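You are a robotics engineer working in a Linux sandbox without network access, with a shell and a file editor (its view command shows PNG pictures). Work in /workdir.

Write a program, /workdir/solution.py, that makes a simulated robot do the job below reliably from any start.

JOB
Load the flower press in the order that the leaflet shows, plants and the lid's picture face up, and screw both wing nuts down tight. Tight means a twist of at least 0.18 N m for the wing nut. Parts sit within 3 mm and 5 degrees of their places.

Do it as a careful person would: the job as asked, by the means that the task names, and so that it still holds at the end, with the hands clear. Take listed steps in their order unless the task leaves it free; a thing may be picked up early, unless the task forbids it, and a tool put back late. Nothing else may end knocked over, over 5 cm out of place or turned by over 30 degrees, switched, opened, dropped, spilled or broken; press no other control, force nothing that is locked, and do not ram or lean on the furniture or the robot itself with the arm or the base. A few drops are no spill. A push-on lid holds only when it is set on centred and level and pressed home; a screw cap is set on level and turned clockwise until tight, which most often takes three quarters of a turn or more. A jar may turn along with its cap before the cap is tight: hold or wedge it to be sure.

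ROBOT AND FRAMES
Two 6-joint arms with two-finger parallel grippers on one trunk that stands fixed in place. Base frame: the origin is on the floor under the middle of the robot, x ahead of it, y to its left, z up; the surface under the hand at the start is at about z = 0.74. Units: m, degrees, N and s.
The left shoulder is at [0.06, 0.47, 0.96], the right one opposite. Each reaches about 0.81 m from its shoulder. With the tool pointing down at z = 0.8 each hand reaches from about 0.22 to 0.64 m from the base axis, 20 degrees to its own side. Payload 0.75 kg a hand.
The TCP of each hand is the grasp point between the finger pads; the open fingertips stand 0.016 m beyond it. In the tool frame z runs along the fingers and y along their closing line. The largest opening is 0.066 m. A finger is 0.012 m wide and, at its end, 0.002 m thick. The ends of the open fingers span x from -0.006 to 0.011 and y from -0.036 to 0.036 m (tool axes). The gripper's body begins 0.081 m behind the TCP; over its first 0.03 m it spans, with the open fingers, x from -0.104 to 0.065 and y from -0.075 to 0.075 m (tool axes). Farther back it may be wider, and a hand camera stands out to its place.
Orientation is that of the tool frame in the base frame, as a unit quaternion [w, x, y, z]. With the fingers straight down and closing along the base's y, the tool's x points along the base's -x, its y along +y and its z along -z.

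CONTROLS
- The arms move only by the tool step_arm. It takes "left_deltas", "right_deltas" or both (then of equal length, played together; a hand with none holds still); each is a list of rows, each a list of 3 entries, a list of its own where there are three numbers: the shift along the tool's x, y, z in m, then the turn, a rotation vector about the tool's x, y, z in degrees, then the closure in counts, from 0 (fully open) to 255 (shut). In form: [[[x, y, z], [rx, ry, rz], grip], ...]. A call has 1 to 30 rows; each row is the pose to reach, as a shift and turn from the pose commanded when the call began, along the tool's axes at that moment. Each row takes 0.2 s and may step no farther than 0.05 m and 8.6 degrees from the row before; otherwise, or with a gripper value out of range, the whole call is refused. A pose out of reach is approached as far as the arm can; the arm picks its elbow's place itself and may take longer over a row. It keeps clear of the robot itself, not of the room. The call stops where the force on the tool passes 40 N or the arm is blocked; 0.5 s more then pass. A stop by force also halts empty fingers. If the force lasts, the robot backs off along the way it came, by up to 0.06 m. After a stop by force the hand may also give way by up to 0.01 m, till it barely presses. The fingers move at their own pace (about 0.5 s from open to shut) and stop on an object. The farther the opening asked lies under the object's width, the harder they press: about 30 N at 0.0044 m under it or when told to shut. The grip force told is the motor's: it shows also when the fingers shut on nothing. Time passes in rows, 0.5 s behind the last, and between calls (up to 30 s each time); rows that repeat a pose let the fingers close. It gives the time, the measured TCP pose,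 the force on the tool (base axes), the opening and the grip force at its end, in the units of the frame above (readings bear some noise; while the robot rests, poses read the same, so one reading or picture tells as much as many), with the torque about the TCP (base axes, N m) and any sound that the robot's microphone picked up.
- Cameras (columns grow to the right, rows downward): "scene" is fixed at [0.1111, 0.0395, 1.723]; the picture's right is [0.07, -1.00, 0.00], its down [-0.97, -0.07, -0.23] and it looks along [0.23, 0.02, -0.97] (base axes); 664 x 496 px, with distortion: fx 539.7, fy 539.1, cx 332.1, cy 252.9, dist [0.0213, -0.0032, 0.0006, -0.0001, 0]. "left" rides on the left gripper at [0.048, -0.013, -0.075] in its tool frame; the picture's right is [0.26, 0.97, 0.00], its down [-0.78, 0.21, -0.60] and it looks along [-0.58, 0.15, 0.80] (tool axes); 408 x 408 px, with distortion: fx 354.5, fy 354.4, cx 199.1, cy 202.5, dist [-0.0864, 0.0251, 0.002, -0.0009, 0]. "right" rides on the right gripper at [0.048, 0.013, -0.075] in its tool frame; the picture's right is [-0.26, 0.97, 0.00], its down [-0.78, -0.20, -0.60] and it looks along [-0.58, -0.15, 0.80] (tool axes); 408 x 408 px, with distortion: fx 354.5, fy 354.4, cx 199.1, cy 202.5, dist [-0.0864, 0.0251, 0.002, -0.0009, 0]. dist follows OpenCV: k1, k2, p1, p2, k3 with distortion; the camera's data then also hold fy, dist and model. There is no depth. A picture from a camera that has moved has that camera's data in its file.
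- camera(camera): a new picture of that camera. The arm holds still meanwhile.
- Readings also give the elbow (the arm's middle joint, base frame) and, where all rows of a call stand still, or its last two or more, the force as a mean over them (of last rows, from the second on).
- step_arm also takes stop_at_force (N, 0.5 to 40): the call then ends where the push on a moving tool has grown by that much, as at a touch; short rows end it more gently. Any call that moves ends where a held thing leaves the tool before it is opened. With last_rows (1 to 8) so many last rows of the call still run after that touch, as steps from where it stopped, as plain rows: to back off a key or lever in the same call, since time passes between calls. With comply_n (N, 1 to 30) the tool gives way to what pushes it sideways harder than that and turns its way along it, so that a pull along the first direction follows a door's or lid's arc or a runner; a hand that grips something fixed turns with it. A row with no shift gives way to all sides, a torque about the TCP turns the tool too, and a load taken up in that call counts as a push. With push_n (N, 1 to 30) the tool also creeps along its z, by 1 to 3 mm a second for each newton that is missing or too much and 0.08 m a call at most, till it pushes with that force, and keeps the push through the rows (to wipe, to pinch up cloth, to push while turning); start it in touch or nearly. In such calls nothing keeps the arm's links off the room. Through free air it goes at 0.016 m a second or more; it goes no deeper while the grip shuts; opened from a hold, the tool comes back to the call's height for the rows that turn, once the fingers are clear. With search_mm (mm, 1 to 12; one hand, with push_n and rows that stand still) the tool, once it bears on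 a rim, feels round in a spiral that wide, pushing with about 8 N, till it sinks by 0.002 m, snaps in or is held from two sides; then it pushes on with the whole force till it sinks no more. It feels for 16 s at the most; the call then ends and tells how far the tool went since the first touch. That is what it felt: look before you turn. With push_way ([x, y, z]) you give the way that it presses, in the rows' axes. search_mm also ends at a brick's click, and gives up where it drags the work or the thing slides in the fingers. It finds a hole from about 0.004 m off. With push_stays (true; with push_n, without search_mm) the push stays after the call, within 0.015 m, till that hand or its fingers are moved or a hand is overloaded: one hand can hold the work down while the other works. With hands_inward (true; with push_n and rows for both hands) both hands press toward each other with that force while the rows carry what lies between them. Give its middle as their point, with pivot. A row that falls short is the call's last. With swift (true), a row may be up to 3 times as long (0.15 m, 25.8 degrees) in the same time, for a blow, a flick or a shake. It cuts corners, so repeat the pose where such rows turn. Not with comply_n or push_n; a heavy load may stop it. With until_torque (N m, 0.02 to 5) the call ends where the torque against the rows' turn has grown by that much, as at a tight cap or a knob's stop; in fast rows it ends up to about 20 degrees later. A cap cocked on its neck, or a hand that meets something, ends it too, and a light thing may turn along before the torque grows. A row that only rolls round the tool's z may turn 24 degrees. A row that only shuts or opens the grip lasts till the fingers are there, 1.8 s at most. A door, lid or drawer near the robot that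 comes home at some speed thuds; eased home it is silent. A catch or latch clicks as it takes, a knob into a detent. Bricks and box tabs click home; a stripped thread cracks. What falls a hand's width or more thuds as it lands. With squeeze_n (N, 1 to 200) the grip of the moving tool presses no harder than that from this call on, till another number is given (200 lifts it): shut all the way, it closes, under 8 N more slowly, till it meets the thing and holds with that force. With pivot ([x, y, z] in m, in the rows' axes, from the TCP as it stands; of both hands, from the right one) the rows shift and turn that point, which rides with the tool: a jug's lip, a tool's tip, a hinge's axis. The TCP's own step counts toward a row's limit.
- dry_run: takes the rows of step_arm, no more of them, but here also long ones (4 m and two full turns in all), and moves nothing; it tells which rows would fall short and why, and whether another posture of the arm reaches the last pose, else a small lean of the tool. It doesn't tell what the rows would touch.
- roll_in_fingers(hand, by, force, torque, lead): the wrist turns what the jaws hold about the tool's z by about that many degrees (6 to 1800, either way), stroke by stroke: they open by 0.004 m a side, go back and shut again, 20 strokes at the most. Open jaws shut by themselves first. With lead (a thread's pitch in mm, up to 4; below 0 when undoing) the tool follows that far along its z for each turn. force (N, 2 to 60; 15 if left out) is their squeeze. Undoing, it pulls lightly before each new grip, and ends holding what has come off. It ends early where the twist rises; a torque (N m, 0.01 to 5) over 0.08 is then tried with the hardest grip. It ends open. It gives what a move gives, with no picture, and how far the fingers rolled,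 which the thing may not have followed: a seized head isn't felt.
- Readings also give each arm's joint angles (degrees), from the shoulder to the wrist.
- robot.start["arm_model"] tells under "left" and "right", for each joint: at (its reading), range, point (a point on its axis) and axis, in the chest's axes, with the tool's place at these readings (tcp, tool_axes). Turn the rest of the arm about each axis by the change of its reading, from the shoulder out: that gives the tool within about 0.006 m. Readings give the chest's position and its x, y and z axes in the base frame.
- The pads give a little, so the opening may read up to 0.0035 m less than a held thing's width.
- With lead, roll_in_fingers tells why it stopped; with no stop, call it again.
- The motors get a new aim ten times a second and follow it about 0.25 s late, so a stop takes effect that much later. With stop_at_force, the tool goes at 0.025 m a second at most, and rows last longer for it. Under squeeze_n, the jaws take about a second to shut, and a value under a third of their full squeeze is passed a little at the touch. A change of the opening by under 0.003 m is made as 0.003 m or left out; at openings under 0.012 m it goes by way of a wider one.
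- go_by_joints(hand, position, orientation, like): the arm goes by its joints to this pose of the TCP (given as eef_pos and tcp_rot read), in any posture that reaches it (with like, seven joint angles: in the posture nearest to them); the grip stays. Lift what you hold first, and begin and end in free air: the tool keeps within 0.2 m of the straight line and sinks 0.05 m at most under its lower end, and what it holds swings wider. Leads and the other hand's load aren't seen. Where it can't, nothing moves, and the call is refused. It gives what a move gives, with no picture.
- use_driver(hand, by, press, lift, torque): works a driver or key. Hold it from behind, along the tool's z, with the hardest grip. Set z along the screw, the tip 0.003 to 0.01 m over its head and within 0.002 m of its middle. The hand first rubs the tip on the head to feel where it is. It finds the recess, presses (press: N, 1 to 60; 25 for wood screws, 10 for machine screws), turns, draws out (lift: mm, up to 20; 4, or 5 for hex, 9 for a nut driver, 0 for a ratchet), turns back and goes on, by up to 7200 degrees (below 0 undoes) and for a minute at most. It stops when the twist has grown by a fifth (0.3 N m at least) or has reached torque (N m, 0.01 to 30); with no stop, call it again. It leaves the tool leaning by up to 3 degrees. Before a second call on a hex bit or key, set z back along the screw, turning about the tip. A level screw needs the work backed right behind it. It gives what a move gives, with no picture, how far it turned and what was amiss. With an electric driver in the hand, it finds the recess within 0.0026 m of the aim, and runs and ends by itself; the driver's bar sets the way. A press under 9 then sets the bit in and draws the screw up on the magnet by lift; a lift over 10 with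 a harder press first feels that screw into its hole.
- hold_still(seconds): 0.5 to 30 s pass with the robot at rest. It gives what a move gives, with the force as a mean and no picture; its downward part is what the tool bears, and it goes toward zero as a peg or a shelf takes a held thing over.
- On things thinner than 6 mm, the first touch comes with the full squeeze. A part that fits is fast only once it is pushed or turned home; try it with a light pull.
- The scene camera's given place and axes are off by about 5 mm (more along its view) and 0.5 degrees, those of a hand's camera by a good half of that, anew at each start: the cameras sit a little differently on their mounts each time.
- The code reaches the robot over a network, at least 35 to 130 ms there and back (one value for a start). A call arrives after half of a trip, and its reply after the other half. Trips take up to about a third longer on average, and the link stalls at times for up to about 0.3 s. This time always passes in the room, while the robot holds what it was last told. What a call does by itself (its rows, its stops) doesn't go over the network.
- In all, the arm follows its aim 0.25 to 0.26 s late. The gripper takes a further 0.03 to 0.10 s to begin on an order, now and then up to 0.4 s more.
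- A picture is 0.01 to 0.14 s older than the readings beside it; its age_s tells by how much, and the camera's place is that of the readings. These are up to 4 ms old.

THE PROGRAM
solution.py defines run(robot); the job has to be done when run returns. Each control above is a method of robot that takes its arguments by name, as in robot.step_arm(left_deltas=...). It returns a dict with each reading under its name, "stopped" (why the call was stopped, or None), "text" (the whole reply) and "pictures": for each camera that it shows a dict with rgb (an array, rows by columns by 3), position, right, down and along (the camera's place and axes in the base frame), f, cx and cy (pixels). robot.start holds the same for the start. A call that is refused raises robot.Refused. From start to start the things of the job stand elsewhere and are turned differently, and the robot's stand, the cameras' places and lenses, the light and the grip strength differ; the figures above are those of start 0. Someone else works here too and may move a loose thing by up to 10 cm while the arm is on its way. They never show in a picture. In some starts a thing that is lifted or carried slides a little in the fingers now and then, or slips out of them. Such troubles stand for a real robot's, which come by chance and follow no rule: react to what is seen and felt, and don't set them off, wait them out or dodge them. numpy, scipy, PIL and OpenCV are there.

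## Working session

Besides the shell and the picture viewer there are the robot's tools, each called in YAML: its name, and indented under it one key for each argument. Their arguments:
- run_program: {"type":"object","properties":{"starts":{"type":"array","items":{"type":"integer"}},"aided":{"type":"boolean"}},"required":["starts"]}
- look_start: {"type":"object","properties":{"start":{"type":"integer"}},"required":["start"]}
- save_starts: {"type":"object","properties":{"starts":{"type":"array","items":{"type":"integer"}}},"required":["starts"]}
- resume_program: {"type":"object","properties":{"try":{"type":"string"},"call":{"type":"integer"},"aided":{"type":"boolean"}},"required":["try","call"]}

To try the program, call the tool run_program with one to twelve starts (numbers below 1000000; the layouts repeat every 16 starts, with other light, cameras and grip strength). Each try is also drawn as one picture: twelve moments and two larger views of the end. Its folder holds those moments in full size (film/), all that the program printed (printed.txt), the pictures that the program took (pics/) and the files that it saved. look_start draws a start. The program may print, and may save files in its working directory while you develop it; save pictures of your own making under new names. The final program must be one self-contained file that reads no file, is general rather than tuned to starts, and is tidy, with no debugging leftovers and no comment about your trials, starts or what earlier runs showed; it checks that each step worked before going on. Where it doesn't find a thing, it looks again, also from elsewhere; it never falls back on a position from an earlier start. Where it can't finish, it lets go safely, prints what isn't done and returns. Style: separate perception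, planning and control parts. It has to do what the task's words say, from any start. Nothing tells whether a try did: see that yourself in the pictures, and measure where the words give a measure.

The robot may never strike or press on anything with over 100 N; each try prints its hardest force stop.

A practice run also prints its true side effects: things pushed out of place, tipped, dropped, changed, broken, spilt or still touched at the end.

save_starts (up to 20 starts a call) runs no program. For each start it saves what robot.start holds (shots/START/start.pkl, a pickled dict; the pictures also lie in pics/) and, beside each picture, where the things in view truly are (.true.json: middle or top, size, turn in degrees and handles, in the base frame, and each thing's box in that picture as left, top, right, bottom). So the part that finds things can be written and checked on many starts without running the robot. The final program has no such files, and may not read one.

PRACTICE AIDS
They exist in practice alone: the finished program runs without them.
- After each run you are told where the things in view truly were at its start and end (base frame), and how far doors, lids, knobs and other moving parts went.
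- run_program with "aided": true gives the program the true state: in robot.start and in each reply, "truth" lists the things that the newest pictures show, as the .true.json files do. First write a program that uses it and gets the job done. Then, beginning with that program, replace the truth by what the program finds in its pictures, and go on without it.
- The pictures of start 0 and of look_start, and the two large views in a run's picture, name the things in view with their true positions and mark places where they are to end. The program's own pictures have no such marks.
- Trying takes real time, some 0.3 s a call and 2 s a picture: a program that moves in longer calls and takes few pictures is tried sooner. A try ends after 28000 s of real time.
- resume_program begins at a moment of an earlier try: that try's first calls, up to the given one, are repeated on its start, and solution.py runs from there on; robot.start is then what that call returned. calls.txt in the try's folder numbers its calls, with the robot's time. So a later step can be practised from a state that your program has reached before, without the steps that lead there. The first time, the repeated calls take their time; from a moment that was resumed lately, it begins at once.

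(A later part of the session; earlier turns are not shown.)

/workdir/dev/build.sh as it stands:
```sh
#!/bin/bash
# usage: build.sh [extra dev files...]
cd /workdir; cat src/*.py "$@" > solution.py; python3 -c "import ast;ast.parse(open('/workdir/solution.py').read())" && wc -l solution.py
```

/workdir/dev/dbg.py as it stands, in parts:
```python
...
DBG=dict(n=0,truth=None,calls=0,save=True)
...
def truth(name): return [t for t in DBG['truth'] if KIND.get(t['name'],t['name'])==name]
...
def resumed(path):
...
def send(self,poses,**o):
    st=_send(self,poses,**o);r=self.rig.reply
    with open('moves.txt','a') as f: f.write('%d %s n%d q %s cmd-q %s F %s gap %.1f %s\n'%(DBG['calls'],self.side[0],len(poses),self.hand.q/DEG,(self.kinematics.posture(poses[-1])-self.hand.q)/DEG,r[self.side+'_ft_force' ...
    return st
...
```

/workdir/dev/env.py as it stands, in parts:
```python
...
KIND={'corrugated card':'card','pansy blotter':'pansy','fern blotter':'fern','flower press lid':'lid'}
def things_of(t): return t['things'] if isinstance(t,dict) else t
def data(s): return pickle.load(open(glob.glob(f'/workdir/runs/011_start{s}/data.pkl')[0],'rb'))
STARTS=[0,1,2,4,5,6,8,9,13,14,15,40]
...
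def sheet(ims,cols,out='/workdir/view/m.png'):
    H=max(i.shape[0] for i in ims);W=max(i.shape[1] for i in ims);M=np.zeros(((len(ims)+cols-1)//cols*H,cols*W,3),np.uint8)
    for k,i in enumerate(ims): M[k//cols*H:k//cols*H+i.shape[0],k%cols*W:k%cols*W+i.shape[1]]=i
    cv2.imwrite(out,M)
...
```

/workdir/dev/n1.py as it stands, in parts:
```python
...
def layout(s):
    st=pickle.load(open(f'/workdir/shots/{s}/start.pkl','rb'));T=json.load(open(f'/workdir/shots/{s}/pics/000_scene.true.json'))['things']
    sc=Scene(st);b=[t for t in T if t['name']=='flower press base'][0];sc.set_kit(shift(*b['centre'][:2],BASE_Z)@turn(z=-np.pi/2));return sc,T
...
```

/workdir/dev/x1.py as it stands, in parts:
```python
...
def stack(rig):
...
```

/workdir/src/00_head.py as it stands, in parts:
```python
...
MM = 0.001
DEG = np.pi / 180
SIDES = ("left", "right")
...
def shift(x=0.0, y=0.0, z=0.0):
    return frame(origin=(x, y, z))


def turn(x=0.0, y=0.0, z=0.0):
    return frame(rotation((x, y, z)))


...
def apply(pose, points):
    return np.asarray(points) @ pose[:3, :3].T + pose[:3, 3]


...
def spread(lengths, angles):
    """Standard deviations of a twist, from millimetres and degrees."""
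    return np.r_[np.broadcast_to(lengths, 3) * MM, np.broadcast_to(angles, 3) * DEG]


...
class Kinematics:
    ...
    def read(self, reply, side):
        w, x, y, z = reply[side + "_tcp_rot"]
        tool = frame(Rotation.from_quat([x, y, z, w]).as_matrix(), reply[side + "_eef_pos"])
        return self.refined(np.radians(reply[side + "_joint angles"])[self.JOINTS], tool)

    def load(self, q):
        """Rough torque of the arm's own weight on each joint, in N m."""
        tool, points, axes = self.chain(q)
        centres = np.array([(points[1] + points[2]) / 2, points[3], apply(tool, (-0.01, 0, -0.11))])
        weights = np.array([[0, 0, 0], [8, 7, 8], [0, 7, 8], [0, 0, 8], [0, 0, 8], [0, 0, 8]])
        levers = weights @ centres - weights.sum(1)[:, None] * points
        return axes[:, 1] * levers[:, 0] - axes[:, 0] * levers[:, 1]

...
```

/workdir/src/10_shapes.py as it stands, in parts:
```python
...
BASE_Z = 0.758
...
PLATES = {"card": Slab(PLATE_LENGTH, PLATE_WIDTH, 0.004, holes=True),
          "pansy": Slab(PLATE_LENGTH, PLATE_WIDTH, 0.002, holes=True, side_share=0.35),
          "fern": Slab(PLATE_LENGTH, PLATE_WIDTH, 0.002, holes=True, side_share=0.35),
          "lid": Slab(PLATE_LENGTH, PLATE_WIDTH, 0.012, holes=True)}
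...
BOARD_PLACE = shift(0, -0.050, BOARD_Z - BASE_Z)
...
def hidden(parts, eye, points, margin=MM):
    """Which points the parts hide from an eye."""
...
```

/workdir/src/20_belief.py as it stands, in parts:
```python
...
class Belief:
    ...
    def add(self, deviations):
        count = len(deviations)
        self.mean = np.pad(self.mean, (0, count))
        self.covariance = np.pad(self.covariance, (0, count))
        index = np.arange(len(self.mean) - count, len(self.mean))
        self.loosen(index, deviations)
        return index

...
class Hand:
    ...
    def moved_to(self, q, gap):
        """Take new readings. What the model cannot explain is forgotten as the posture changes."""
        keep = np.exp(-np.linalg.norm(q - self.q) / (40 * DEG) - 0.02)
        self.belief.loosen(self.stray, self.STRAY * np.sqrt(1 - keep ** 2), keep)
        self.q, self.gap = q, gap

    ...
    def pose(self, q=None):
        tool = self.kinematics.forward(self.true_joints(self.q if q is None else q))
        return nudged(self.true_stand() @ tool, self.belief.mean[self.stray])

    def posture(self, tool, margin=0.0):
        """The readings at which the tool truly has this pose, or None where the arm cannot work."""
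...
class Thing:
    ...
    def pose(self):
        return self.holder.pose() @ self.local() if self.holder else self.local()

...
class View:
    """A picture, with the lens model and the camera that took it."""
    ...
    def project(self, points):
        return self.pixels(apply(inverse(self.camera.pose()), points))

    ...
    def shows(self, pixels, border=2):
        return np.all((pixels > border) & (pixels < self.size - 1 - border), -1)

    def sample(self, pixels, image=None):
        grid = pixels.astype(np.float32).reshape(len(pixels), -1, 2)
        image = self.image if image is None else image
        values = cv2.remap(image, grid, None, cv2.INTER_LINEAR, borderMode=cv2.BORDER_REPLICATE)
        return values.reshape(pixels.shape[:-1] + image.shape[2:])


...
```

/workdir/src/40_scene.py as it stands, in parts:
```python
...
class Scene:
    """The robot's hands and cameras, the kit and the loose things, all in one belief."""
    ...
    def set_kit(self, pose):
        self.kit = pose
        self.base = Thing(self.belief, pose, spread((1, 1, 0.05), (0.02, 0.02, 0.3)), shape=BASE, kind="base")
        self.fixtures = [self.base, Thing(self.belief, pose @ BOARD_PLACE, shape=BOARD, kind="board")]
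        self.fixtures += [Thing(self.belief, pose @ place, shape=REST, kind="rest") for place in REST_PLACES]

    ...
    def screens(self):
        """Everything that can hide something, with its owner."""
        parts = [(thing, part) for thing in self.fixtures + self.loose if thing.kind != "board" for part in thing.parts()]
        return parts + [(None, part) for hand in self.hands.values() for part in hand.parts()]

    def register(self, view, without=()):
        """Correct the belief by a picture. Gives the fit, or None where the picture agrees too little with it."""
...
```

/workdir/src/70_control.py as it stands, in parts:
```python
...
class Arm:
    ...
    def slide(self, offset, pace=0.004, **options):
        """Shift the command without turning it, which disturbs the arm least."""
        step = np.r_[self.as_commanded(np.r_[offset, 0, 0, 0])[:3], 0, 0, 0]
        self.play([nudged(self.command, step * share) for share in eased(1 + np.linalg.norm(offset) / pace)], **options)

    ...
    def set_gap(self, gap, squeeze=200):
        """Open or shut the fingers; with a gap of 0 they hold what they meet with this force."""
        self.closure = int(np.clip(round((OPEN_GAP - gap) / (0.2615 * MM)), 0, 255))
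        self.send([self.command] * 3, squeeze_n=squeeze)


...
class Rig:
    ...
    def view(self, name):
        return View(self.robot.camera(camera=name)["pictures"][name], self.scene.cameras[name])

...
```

```bash
cd /workdir; cat > dev/x7.py <<'E'
@resumed('/workdir/runs/026_start6/snug.pkl')
def run(rig):
    sc=rig.scene;DBG['calls']=410;s='left';o='right';a=rig.arms[s];h=a.hand;n=sc.loose[-1];c=n.pose()[:3,3].copy()
    def rep(tag,look=True):
        r=rig.reply;txt='%s roll %.1f cmd %.1f'%(tag,h.q[5]/DEG,a.kinematics.posture(a.command)[5]/DEG)+' F %s Tz %.2f gap %.1f '%(r[s+'_ft_force'],r[s+'_ft_torque'][2],h.gap*1000)+(r['stopped'] or '')+' '.join([l for l in r['text'].split('\n') if 'sound' in l.lower() or 'hear' in l.lower()])
        if look:
            rig.view(o);t=min(truth('wing nut'),key=lambda t:np.linalg.norm(t['centre']-c));b=truth('flower press base')[0];txt+=' | %s %s %s %s'%(t['yaw'],t['foot_top_z'][0],b['centre'][:2],b['yaw'])
        print(txt)
    a.set_gap(0,200);rep('shut');a.slide(np.array([0,0,-.007]));rep('press')
    for k in range(26):
        a.send([a.command@turn(z=(1 if k<8 else 2)*DEG)]*3);rep('%d'%k,k%2==1)
    print(rig.reply['text'][-600:])
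E
dev/build.sh dev/dbg.py dev/x1.py dev/x3.py dev/x7.py
```

```text
1515 solution.py
```

resume_program:
  try: "026_start6"
  call: 410
  aided: true

```text
start 6: the program ran to its end; ended at 873 s after 43 calls; force stops 0; side effects: fp nut0 is still touched; picture: runs/027_start6/film.png
truly, at the start (base frame, m): flower press base middle [0.505, 0.205, 0.769], turned -90.0 degrees; corrugated card middle [0.33, 0.32, 0.757], turned -89.0 degrees; pansy blotter middle [0.33, 0.09, 0.756], turned -91.0 degrees; corrugated card middle [0.418, 0.32, 0.757], turned -91.0 degrees; fern blotter middle [0.418, 0.09, 0.756], turned -89.0 degrees; corrugated card middle [0.59, 0.32, 0.757], turned -89.0 degrees; flower press lid middle [0.59, 0.09, 0.761], turned -91.0 degrees; wing nut middle [0.514, 0.338, 0.753], turned -130.0 degrees; wing nut middle [0.446, -0.043, 0.747], turned 105.0 degrees; flower press board middle [0.455, 0.205, 0.747], turned -90.0 degrees; flower press leaflet middle [0.74, 0.205, 0.873], turned -90.0 degrees
truly, at the end (base frame, m): flower press base middle [0.488, 0.213, 0.769], turned -104.0 degrees; corrugated card middle [0.488, 0.212, 0.76], turned -104.0 degrees; corrugated card middle [0.487, 0.213, 0.766], turned -104.0 degrees; fern blotter middle [0.486, 0.212, 0.769], turned -104.0 degrees; corrugated card middle [0.488, 0.212, 0.772], turned -105.0 degrees; flower press lid middle [0.488, 0.213, 0.78], turned -105.0 degrees; wing nut middle [0.506, 0.286, 0.796], turned 90.0 degrees; wing nut middle [0.446, -0.043, 0.747], turned 105.0 degrees; flower press board middle [0.455, 0.205, 0.747], turned -90.0 degrees; flower press leaflet middle [0.74, 0.205, 0.873], turned -90.0 degrees; giraffe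 leaflet middle [0.939, 0.43, 0.873], turned -90.0 degrees
09 gap 38.4  | 130.0 0.786 [0.488, 0.212] -103.0
2 roll 63.9 cmd 62.6 F [-1.0, -0.5, 4.4] Tz 0.14 gap 38.4 
3 roll 62.6 cmd 61.6 F [-2.5, -0.1, 4.4] Tz 0.15 gap 38.4  | 128.0 0.786 [0.487, 0.212] -104.0
4 roll 62.2 cmd 60.6 F [-1.0, -0.3, 6.3] Tz 0.14 gap 38.4 
5 roll 61.0 cmd 59.6 F [0.0, -0.2, 5.6] Tz 0.13 gap 38.4  | 127.0 0.786 [0.487, 0.212] -104.0
6 roll 59.8 cmd 58.6 F [-0.3, -0.4, 5.5] Tz 0.17 gap 38.4 
7 roll 58.5 cmd 57.6 F [-0.4, -0.3, 6.1] Tz 0.16 gap 38.4  | 124.0 0.786 [0.487, 0.212] -104.0
8 roll 56.9 cmd 55.6 F [-0.6, -0.4, 6.4] Tz 0.19 gap 38.4 
9 roll 54.7 cmd 53.6 F [-1.0, -0.4, 6.4] Tz 0.19 gap 38.4  | 121.0 0.786 [0.487, 0.212] -104.0
10 roll 53.1 cmd 51.6 F [-0.5, -0.3, 5.5] Tz 0.19 gap 38.4 
11 roll 50.9 cmd 49.6 F [-0.1, -0.3, 4.5] Tz 0.20 gap 38.4  | 117.0 0.786 [0.487, 0.212] -104.0
12 roll 49.4 cmd 47.6 F [-1.6, -0.1, 2.6] Tz 0.28 gap 38.4 
13 roll 47.1 cmd 45.6 F [-0.8, -0.8, 3.0] Tz 0.28 gap 38.4  | 113.0 0.786 [0.487, 0.212] -104.0
14 roll 45.5 cmd 43.6 F [-1.6, -1.1, 3.9] Tz 0.34 gap 38.4 
15 roll 43.4 cmd 41.6 F [-1.0, -1.5, 2.9] Tz 0.31 gap 38.4  | 109.0 0.786 [0.487, 0.212] -104.0
16 roll 40.8 cmd 39.6 F [1.4, -0.5, 5.4] Tz 0.30 gap 38.4 
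17 roll 39.3 cmd 37.6 F [1.2, -0.6, 4.3] Tz 0.40 gap 38.4  | 105.0 0.786 [0.487, 0.212] -104.0
18 roll 37.6 cmd 35.6 F [0.8, -1.2, 4.1] Tz 0.40 gap 38.4 
19 roll 35.6 cmd 33.6 F [0.3, -1.0, 4.4] Tz 0.37 gap 38.4  | 102.0 0.786 [0.487, 0.212] -104.0
20 roll 33.7 cmd 31.6 F [0.7, -0.9, 4.5] Tz 0.39 gap 38.4 
21 roll 31.7 cmd 29.6 F [1.1, -1.1, 4.1] Tz 0.44 gap 38.4  | 98.0 0.786 [0.487, 0.213] -104.0
22 roll 29.8 cmd 27.6 F [1.0, -1.2, 3.7] Tz 0.51 gap 38.4 
23 roll 27.8 cmd 25.6 F [0.7, -1.2, 5.1] Tz 0.42 gap 38.4  | 94.0 0.786 [0.487, 0.213] -104.0
24 roll 25.6 cmd 23.6 F [1.2, -1.7, 5.2] Tz 0.46 gap 38.4 
25 roll 23.8 cmd 21.6 F [1.6, -1.6, 4.7] Tz 0.48 gap 38.4  | 90.0 0.786 [0.488, 0.213] -104.0
38.1, 0.0, 82.5, -0.2, 60.4, 23.8]
left_elbow: [0.2749, 0.3839, 1.159]
right_eef_pos: [0.3037, 0.1393, 0.929]
right_tcp_rot: [-0.269, 0.683, -0.046, 0.677]
right_ft_force: [0.7, 0.4, 0.2]
right_mean force: [-0.11, -0.01, -0.02]
right_ft_torque: [0.05, -0.01, 0.02]
right_finger_gap: 0.066
right_grasp_force: 0.0
right_joint angles: [84.4, 59.4, 0.0, 59.5, -105.1, 71.5, -32.4]
right_elbow: [0.0881, -0.1831, 1.0612]
left joints allow a turn about the tool's z of: [190.0, -150.0]
chest position: [-0.0003, -0.0001, 0.9601]
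chest axes: [[1.0, 0.0, 0.0001], [0.0, 1.0, 0.0001], [-0.0001, -0.0001, 1.0]]
```

```bash
cd /workdir; head -4 runs/027_start6/printed.txt | cut -c1-200; sed -i 's/range(26)/range(30)/; s/(1 if k<8 else 2)\*DEG/(8 if k<4 else 4)*DEG/; s/k%2==1/k%4==3/; s/^    print(rig.reply.*$//' dev/x7.py; dev/build.sh dev/dbg.py dev/x1.py dev/x3.py dev/x7.py
```

```text
shut roll 65.7 cmd 65.6 F [-2.0, 0.3, -0.8] Tz -0.07 gap 38.4  | 132.0 0.786 [0.487, 0.212] -103.0
press roll 65.7 cmd 65.6 F [-1.5, 0.9, 6.2] Tz -0.04 gap 38.4  | 132.0 0.786 [0.488, 0.212] -103.0
0 roll 65.8 cmd 64.6 F [-2.7, 0.1, 5.9] Tz 0.08 gap 38.4 
1 roll 64.6 cmd 63.6 F [-1.1, -0.2, 7.8] Tz 0.09 gap 38.4  | 130.0 0.786 [0.488, 0.212] -103.0
1515 solution.py
```

resume_program:
  try: "026_start6"
  call: 410
  aided: true

```text
start 6: the program ran to its end; ended at 877 s after 41 calls; force stops 0; side effects: fp nut0 is still touched; picture: runs/028_start6/film.png
truly, at the start (base frame, m): flower press base middle [0.505, 0.205, 0.769], turned -90.0 degrees; corrugated card middle [0.33, 0.32, 0.757], turned -89.0 degrees; pansy blotter middle [0.33, 0.09, 0.756], turned -91.0 degrees; corrugated card middle [0.418, 0.32, 0.757], turned -91.0 degrees; fern blotter middle [0.418, 0.09, 0.756], turned -89.0 degrees; corrugated card middle [0.59, 0.32, 0.757], turned -89.0 degrees; flower press lid middle [0.59, 0.09, 0.761], turned -91.0 degrees; wing nut middle [0.514, 0.338, 0.753], turned -130.0 degrees; wing nut middle [0.446, -0.043, 0.747], turned 105.0 degrees; flower press board middle [0.455, 0.205, 0.747], turned -90.0 degrees; flower press leaflet middle [0.74, 0.205, 0.873], turned -90.0 degrees
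truly, at the end (base frame, m): flower press base middle [0.491, 0.218, 0.769], turned -106.0 degrees; corrugated card middle [0.491, 0.217, 0.76], turned -107.0 degrees; corrugated card middle [0.49, 0.218, 0.766], turned -107.0 degrees; fern blotter middle [0.49, 0.217, 0.769], turned -107.0 degrees; corrugated card middle [0.491, 0.217, 0.772], turned -107.0 degrees; flower press lid middle [0.491, 0.218, 0.78], turned -107.0 degrees; wing nut middle [0.512, 0.291, 0.796], turned 95.0 degrees; wing nut middle [0.446, -0.043, 0.747], turned 105.0 degrees; flower press board middle [0.455, 0.205, 0.747], turned -90.0 degrees; flower press leaflet middle [0.74, 0.205, 0.873], turned -90.0 degrees; giraffe leaflet middle [0.939, 0.43, 0.873], turned -90.0 degrees
shut roll 65.7 cmd 65.6 F [-0.4, 0.7, -0.5] Tz -0.08 gap 38.4  | 132.0 0.786 [0.487, 0.212] -103.0
press roll 65.7 cmd 65.6 F [-1.4, 1.4, 5.8] Tz -0.06 gap 38.4  | 132.0 0.786 [0.488, 0.212] -103.0
0 roll 59.3 cmd 57.6 F [-1.0, -1.3, 5.8] Tz 0.18 gap 38.4 
1 roll 50.9 cmd 49.6 F [-1.3, -0.8, 6.0] Tz 0.24 gap 38.4 
2 roll 43.1 cmd 41.6 F [0.7, -0.4, 5.6] Tz 0.30 gap 38.4 
3 roll 35.4 cmd 33.6 F [-0.8, -0.8, 4.2] Tz 0.41 gap 38.4  | 101.0 0.786 [0.487, 0.212] -104.0
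4 roll 31.5 cmd 29.6 F [-0.4, -0.9, 2.7] Tz 0.45 gap 38.4 
5 roll 27.7 cmd 25.6 F [-0.9, 0.1, 1.1] Tz 0.48 gap 38.4 
6 roll 23.5 cmd 21.6 F [0.7, -2.1, 3.1] Tz 0.51 gap 38.4 
7 roll 19.7 cmd 17.6 F [-0.1, -1.9, 4.2] Tz 0.56 gap 38.4  | 87.0 0.786 [0.487, 0.213] -104.0
8 roll 15.8 cmd 13.6 F [0.1, -1.4, 3.6] Tz 0.55 gap 38.4 
9 roll 11.8 cmd 9.6 F [0.0, -1.9, 3.6] Tz 0.55 gap 38.4 
10 roll 7.6 cmd 5.6 F [-0.4, -0.6, 3.9] Tz 0.43 gap 38.4 
11 roll 3.4 cmd 1.6 F [0.4, -1.2, 4.9] Tz 0.37 gap 38.4  | 79.0 0.786 [0.488, 0.214] -105.0
12 roll -0.9 cmd -2.4 F [0.8, -0.8, 3.5] Tz 0.31 gap 38.2 
13 roll -5.2 cmd -6.4 F [0.3, 0.5, 3.4] Tz 0.08 gap 37.7 
14 roll -8.8 cmd -10.4 F [0.6, -1.9, 3.9] Tz 0.26 gap 37.2 
15 roll -12.8 cmd -14.4 F [0.9, -1.7, 4.7] Tz 0.26 gap 36.0  | 79.0 0.786 [0.489, 0.215] -105.0
16 roll -16.3 cmd -18.4 F [0.3, -2.2, 3.0] Tz 0.55 gap 35.9 
17 roll -21.2 cmd -21.2 F [-0.5, 0.5, 2.1] Tz -0.01 gap 13.3 stopped in row 3 (left hand): the held thing left the tool; the commanded pose is now the measured one
18 roll -24.6 cmd -25.2 F [-0.4, -0.1, -0.4] Tz 0.12 gap 13.3 
19 roll -28.8 cmd -29.2 F [-1.3, 0.3, -1.6] Tz 0.14 gap 13.3  | 105.0 0.786 [0.497, 0.216] -98.0
20 roll -32.9 cmd -33.1 F [0.1, -0.1, -1.1] Tz 0.14 gap 13.3 
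21 roll -36.5 cmd -37.1 F [-1.0, 0.4, -2.0] Tz 0.24 gap 13.3 
22 roll -40.4 cmd -41.1 F [0.0, -0.9, -0.2] Tz 0.25 gap 13.4 
23 roll -44.2 cmd -45.1 F [2.5, -1.7, 1.1] Tz 0.19 gap 13.6  | 97.0 0.786 [0.49, 0.218] -106.0
24 roll -48.0 cmd -49.1 F [-0.5, -1.1, -0.4] Tz 0.28 gap 13.8 
25 roll -52.6 cmd -53.1 F [1.1, -0.7, 2.1] Tz 0.24 gap 13.9 
26 roll -56.0 cmd -57.1 F [-0.4, -1.2, 0.8] Tz 0.24 gap 13.9 
27 roll -60.8 cmd -61.1 F [1.2, 0.0, 2.2] Tz 0.19 gap 13.9  | 96.0 0.786 [0.49, 0.218] -106.0
28 roll -64.3 cmd -65.1 F [-0.2, 0.3, -0.2] Tz 0.15 gap 13.9 
29 roll -68.5 cmd -69.1 F [-0.8, 0.0, 0.1] Tz 0.10 gap 13.9
```

```bash
cd /workdir; cat dev/collect.py | head -60; ls shots/0 shots/0/pics; python3 - <<'E'
import json,glob
t=json.load(open(glob.glob('/workdir/shots/5/pics/*scene.true.json')[0]))
T=t['things'] if isinstance(t,dict) else t
print(T[0]);print([ (x['name'],x['centre'],x['yaw'],x['tilt']) for x in T])
E
```

```text
class Arm:
    def __init__(self, robot, side):
        self.robot, self.side = robot, side
        self.kin = Kinematics(robot.start["arm_model"][side], np.array(robot.start["chest position"]))
        self.grip = 0
        self.read(robot.start)
        self.command = self.q.copy()
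        self.band = np.array([0.25, 0.7, 0.4, 0.15, 0.15, 0.15]) * DEG
        self.softness = np.array([0, -0.12, -0.2, 0, 0, 0]) * DEG
        self.bias = np.zeros(6)
        self.way = np.zeros(6)
    def read(self, reply):
        w, x, y, z = reply[self.side + "_tcp_rot"]
        tool = frame(Rotation.from_quat([x, y, z, w]).as_matrix(), reply[self.side + "_eef_pos"])
        q = np.radians(reply[self.side + "_joint angles"])[Kinematics.JOINTS]
        weight = 1 / spread(0.05, 0.05)
        jacobian = self.kin.jacobian(q) * weight[:, None]
        miss = twist_to(tool, self.kin.forward(q)) * weight
        self.q = q + np.linalg.solve(jacobian.T @ jacobian + np.eye(6) / (0.05 * DEG) ** 2, jacobian.T @ miss)
        self.reply = reply
    def send(self, commands, **options):
        back = inverse(self.kin.forward(self.command))
        steps = [back @ self.kin.forward(q) for q in commands]
        rows = [[s[:3, 3].tolist(), np.degrees(rotation_vector(s[:3, :3])).tolist(), self.grip] for s in steps]
        self.read(self.robot.step_arm(**{self.side + "_deltas": rows}, **options))
        self.command = commands[-1].copy()
    def follow(self, path, hold=1):
        way = self.way.copy(); before = self.q; commands = []
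        for q in path:
            way = np.clip(way + (q - before) / (0.04 * DEG), -1, 1)
            commands.append(q + self.softness * self.kin.load(q) + self.bias + self.band * way)
            before = q
        commands += [commands[-1]] * hold
        for i in range(0, len(commands), 22):
            self.send(commands[i:i + 22])
        self.bias = self.command - self.q - self.softness * self.kin.load(self.q) - self.band * way
        self.way = way
    def go(self, q, rows=None, hold=1):
        d = twist_to(self.kin.forward(q), self.kin.forward(self.q))
        n = rows or int(2 + 1.6 * max(np.linalg.norm(d[:3]) / 0.03, np.linalg.norm(q - self.q) / (6 * DEG)))
        t = np.arange(1, n + 1) / n; t = t * t * (3 - 2 * t)
        self.follow([self.q + (q - self.q) * s for s in t], hold)
DOWN = turn(y=np.pi)
import pickle
np.set_printoptions(precision=2, suppress=True, linewidth=220)

def look_pose(h, target, az, el, dist):
    R = (turn(z=az*DEG) @ turn(y=-((90 - el) - 30)*DEG) @ DOWN)[:3,:3]
    d = rotation([0,0,az*DEG]) @ np.array([np.cos(np.radians(el)), 0, -np.sin(np.radians(el))])
    cam = np.asarray(target) - dist * d
    return frame(R, cam - R @ np.array([0.048, -0.013 if h == 'left' else 0.013, -0.075]))
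def run(robot):
    A = {s: Arm(robot, s) for s in SIDES}; L = []; truth = {}
    def cam(c, tag):
        r = robot.camera(camera=c)
        L.append(dict(tag=tag, cam=c, pic=r['pictures'][c], truth=r.get('truth'), q={s: A[s].q.copy() for s in SIDES}, gap={s: A[s].reply[s+'_finger_gap'] for s in SIDES}))
        return r.get('truth')
    def go(s, T):
        q = A[s].kin.comfortable(T)
        if q is None: return False
shots/0:
pics
start.pkl

shots/0/pics:
000_left.json
000_left.png
000_left.true.json
000_right.json
000_right.png
000_right.true.json
000_scene.json
000_scene.png
000_scene.true.json
{'name': 'flower press base', 'centre': [0.455, 0.155, 0.769], 'size': [0.2, 0.064, 0.046], 'yaw': -90.0, 'tilt': 0, 'foot_top_z': [0.746, 0.792], 'box': [252, 146, 364, 204]}
[('flower press base', [0.455, 0.155, 0.769], -90.0, 0), ('corrugated card', [0.28, 0.27, 0.757], -89.0, 0), ('pansy blotter', [0.28, 0.04, 0.756], -91.0, 0), ('corrugated card', [0.368, 0.27, 0.757], -92.0, 0), ('fern blotter', [0.368, 0.039, 0.766], -89.0, 10), ('corrugated card', [0.54, 0.27, 0.757], -89.0, 0), ('flower press lid', [0.369, -0.03, 0.761], 93.0, 10), ('wing nut', [0.457, 0.373, 0.753], 48.0, 118), ('wing nut', [0.459, -0.091, 0.747], 128.0, 96), ('flower press board', [0.405, 0.155, 0.747], -90.0, 0), ('flower press leaflet', [0.69, 0.155, 0.873], -90.0, 0)]
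```

```bash
cd /workdir; python3 - <<'E'
exec(open('dev/env.py').read())
d=data(5);print(type(d),len(d));
x=d[0] if isinstance(d,list) else d
print(type(x), list(x.keys()) if isinstance(x,dict) else [type(i) for i in x])
E
cat dev/p7.py | head -40
```

```text
<class 'tuple'> 2
<class 'tuple'> [<class 'dict'>, <class 'list'>]
s=open('/workdir/dev/p4.py').read()
s=s.replace("N=nut.pose();print(","N=nut.pose();b=[x for x in things_of(V[0][0]['truth']) if x['name']=='flower press base'][0];K=shift(*b['centre'][:2],BASE_Z)@turn(z=-np.pi/2);L=apply(inverse(K)@N,np.r_[NUT.TIPS,[[0,0,0]]])*1000+[0,0,18];print(s,t['tilt'],t['yaw'],'tips/foot',L.round(0).tolist(),'edge gap %.1f'%(abs(apply(inverse(K)@N,NUT.corners)[:,0]).min()*1000-235));NP.append((s,N));(")
exec('NP=[]\n'+s);pickle.dump(NP,open('/workdir/dev/nutposes.pkl','wb'))
```

```bash
cd /workdir; python3 - <<'E'
exec(open('dev/env.py').read())
import json
ims=[]
for s in (1,5,8,13,14,20,27,33,47,52,55,58):
    st=pickle.load(open(f'shots/{s}/start.pkl','rb'));im=st['pictures']['scene']['rgb'][:,:,::-1].copy();cv2.putText(im,str(s),(5,25),0,1,(0,255,255),2);ims.append(cv2.resize(im,None,fx=.72,fy=.72,interpolation=cv2.INTER_AREA))
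sheet(ims,4)
st,L=data(5);print([(l['tag'],l['cam']) for l in L])
E
```

```text
[('scene', 'scene'), ('park', 'left'), ('over', 'left'), ('observe', 'left'), ('hover', 'left'), ('hover', 'left'), ('nut', 'left'), ('nut', 'left'), ('nut', 'left'), ('nut', 'left'), ('nut', 'left'), ('park', 'right'), ('observe', 'right'), ('nut', 'right'), ('nut', 'right'), ('nut', 'right'), ('nut', 'right'), ('nut', 'right')]
```

View /workdir/view/m.png

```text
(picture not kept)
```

```bash
cd /workdir; cat > dev/q1.py <<'E'
exec(open('/workdir/dev/env.py').read())
import json,collections
def lc(c): c=np.log(c+8);return np.stack([c[...,0]-c[...,1],c[...,2]-c[...,1],c.mean(-1)],-1)
def labels(kind):
    P=np.array([(x,y,0) for x in np.arange(-84,85,7) for y in np.arange(-21,22,7)],float)
    P=P[np.hypot(abs(P[:,0])-76,P[:,1])>7];x,y=P[:,0],P[:,1]
    d=lambda a,b:np.hypot(x-a,y-b)
    if kind in('card','base'): L={kind:x<999}
    if kind=='pansy': L={'violet':np.minimum(d(-43,2),d(43,2))<13,'pink':d(0,-3)<13,'paper':np.minimum(np.minimum(d(-43,2),d(43,2)),d(0,-3))>22}
    if kind=='fern': w=19*(65-x)/120;L={'leaf':(abs(y)<w-3)&(x>-52),'cream':(abs(y)>w+5)|(x<-62)}
    if kind=='lid': m=np.minimum(np.minimum(d(-40,0),d(40,0)),d(0,0));L={'daisy':m<11,'teal':m>20}
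    return {k:P[v]*MM for k,v in L.items()}
def setup(st,T):
    sc=Scene(st);b=[t for t in T if t['name']=='flower press base'][0];sc.set_kit(shift(*b['centre'][:2],BASE_Z)@turn(z=-np.pi/2))
    for t in T:
        k=KIND.get(t['name'])
        if k: p=sc.add(k,shift(*t['centre'][:2],t['centre'][2]+PLATES[k].thickness/2)@turn(z=t['yaw']*DEG),spread((1,1,.3),(.2,.2,1)) if t['tilt']==0 else spread(2,8));p.tilt=t['tilt']
    return sc
S=collections.defaultdict(list);B=[]
def gather(sc,v,tag):
    eye=v.camera.pose()[:3,3];dist=np.linalg.norm(eye-sc.kit[:3,3]);im=cv2.GaussianBlur(v.image,(0,0),.003*v.focal[0]/dist)
    def samp(P,own=None):
        u=v.project(P);ok=v.shows(u)&~hidden([p for o,p in sc.screens() if o is None or o is not own],eye,P,4*MM if own is None else 0.)
        return v.sample(u[ok],im) if ok.any() else np.zeros((0,3))
    bd=samp(apply(sc.kit@BOARD_PLACE,np.array([(x,y,0) for x in np.arange(-.22,.22,.01) for y in np.arange(-.17,.17,.01)])))
    if len(bd)<30: return
    ref=lc(np.median(bd,0));B.append(ref);S['board',tag].append(lc(bd[::10])-ref)
    S['table',tag].append(lc(samp(apply(sc.kit@BOARD_PLACE,np.array([(x,y,-.006) for x in (-.25,-.28,.25,.28) for y in np.arange(-.15,.15,.02)]))))-ref)
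    for t in sc.loose+[sc.base]:
        for k,P in labels(t.kind).items(): S[k,tag].append(lc(samp(apply(t.pose(),P),t))-ref)
if __name__=='__main__':
    for s in range(0,60,2):
        st=pickle.load(open(f'/workdir/shots/{s}/start.pkl','rb'));sc=setup(st,things_of(json.load(open(f'/workdir/shots/{s}/pics/000_scene.true.json'))))
        v=View(st['pictures']['scene'],sc.cameras['scene'])
        if sc.register(v): gather(sc,v,'scene')
        else: print('fail',s)
    for s in STARTS:
        st,L=data(s);sc=setup(st,things_of(L[0]['truth']))
        for l in L:
            if l['tag'] not in('scene','over','observe'): continue
            for h in SIDES: sc.hands[h].moved_to(l['q'][h],l['gap'][h])
            v=View(l['pic'],sc.cameras[l['cam']])
            if sc.register(v) and l['cam']!='scene': gather(sc,v,'hand')
    print('board ref',np.percentile(B,[0,10,50,90,100],axis=0).T)
    for k in sorted(S):
        X=np.vstack(S[k]);print(k,len(X),*[np.percentile(X[:,i],[5,50,95]) for i in range(3)])
E
time python3 dev/q1.py
```

```text
board ref [[-0.13 -0.07 -0.02  0.05  0.15]
 [-0.02  0.01  0.08  0.14  0.19]
 [ 3.86  4.18  4.33  4.48  4.63]]
('base', 'hand') 6624 [0.25 0.32 0.36] [-0.75 -0.62 -0.47] [0.13 0.3  0.4 ]
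('base', 'scene') 3834 [0.27 0.32 0.35] [-0.7  -0.61 -0.5 ] [0.23 0.37 0.54]
('board', 'hand') 1084 [-0.03 -0.    0.03] [-0.02  0.    0.03] [-0.47  0.    0.22]
('board', 'scene') 1268 [-0.04 -0.01  0.06] [-0.05 -0.    0.05] [-0.6   0.    0.31]
('card', 'hand') 10364 [0.28 0.32 0.36] [-0.74 -0.65 -0.56] [-0.01  0.14  0.24]
('card', 'scene') 9924 [0.28 0.32 0.35] [-0.76 -0.64 -0.52] [0.05 0.2  0.34]
('cream', 'hand') 1299 [0.   0.06 0.08] [-0.3  -0.25 -0.13] [0.6  0.89 1.14]
('cream', 'scene') 1842 [0.   0.06 0.12] [-0.32 -0.27 -0.21] [0.78 0.94 1.09]
('daisy', 'hand') 367 [-0.06  0.01  0.11] [-0.31 -0.18 -0.09] [0.82 0.93 1.14]
('daisy', 'scene') 598 [-0.03  0.03  0.12] [-0.39 -0.18 -0.08] [0.81 1.03 1.3 ]
('leaf', 'hand') 546 [-0.3  -0.2  -0.03] [-0.75 -0.52 -0.17] [0.16 0.41 0.94]
('leaf', 'scene') 720 [-0.31 -0.24 -0.13] [-0.72 -0.58 -0.41] [0.16 0.44 0.67]
('paper', 'hand') 489 [-0.    0.04  0.07] [-0.13 -0.1  -0.07] [0.7  0.97 1.09]
('paper', 'scene') 2114 [0.   0.05 0.11] [-0.16 -0.11 -0.06] [0.69 0.97 1.17]
('pink', 'hand') 54 [0.25 1.06 1.29] [-0.14  0.56  0.87] [-0.44  0.05  0.56]
('pink', 'scene') 277 [0.34 0.75 1.08] [0.02 0.31 0.56] [-0.25  0.26  0.67]
('table', 'hand') 372 [-0.2  -0.17  0.42] [-0.32 -0.29 -0.22] [-0.04  0.32  0.58]
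('table', 'scene') 892 [-0.2  -0.16 -0.1 ] [-0.33 -0.28 -0.22] [0.27 0.5  0.71]
('teal', 'hand') 1610 [-0.4  -0.32 -0.15] [-0.26 -0.22 -0.14] [0.34 0.48 0.82]
('teal', 'scene') 2492 [-0.38 -0.3  -0.12] [-0.27 -0.22 -0.11] [0.37 0.6  1.03]
('violet', 'hand') 100 [0.06 0.7  1.11] [-0.13  0.99  1.43] [-0.34 -0.08  0.92]
('violet', 'scene') 504 [0.13 0.45 0.73] [0.11 0.6  0.98] [-0.21  0.1   0.59]
real	0m49.479s
user	1m7.480s
sys	0m2.857s
```

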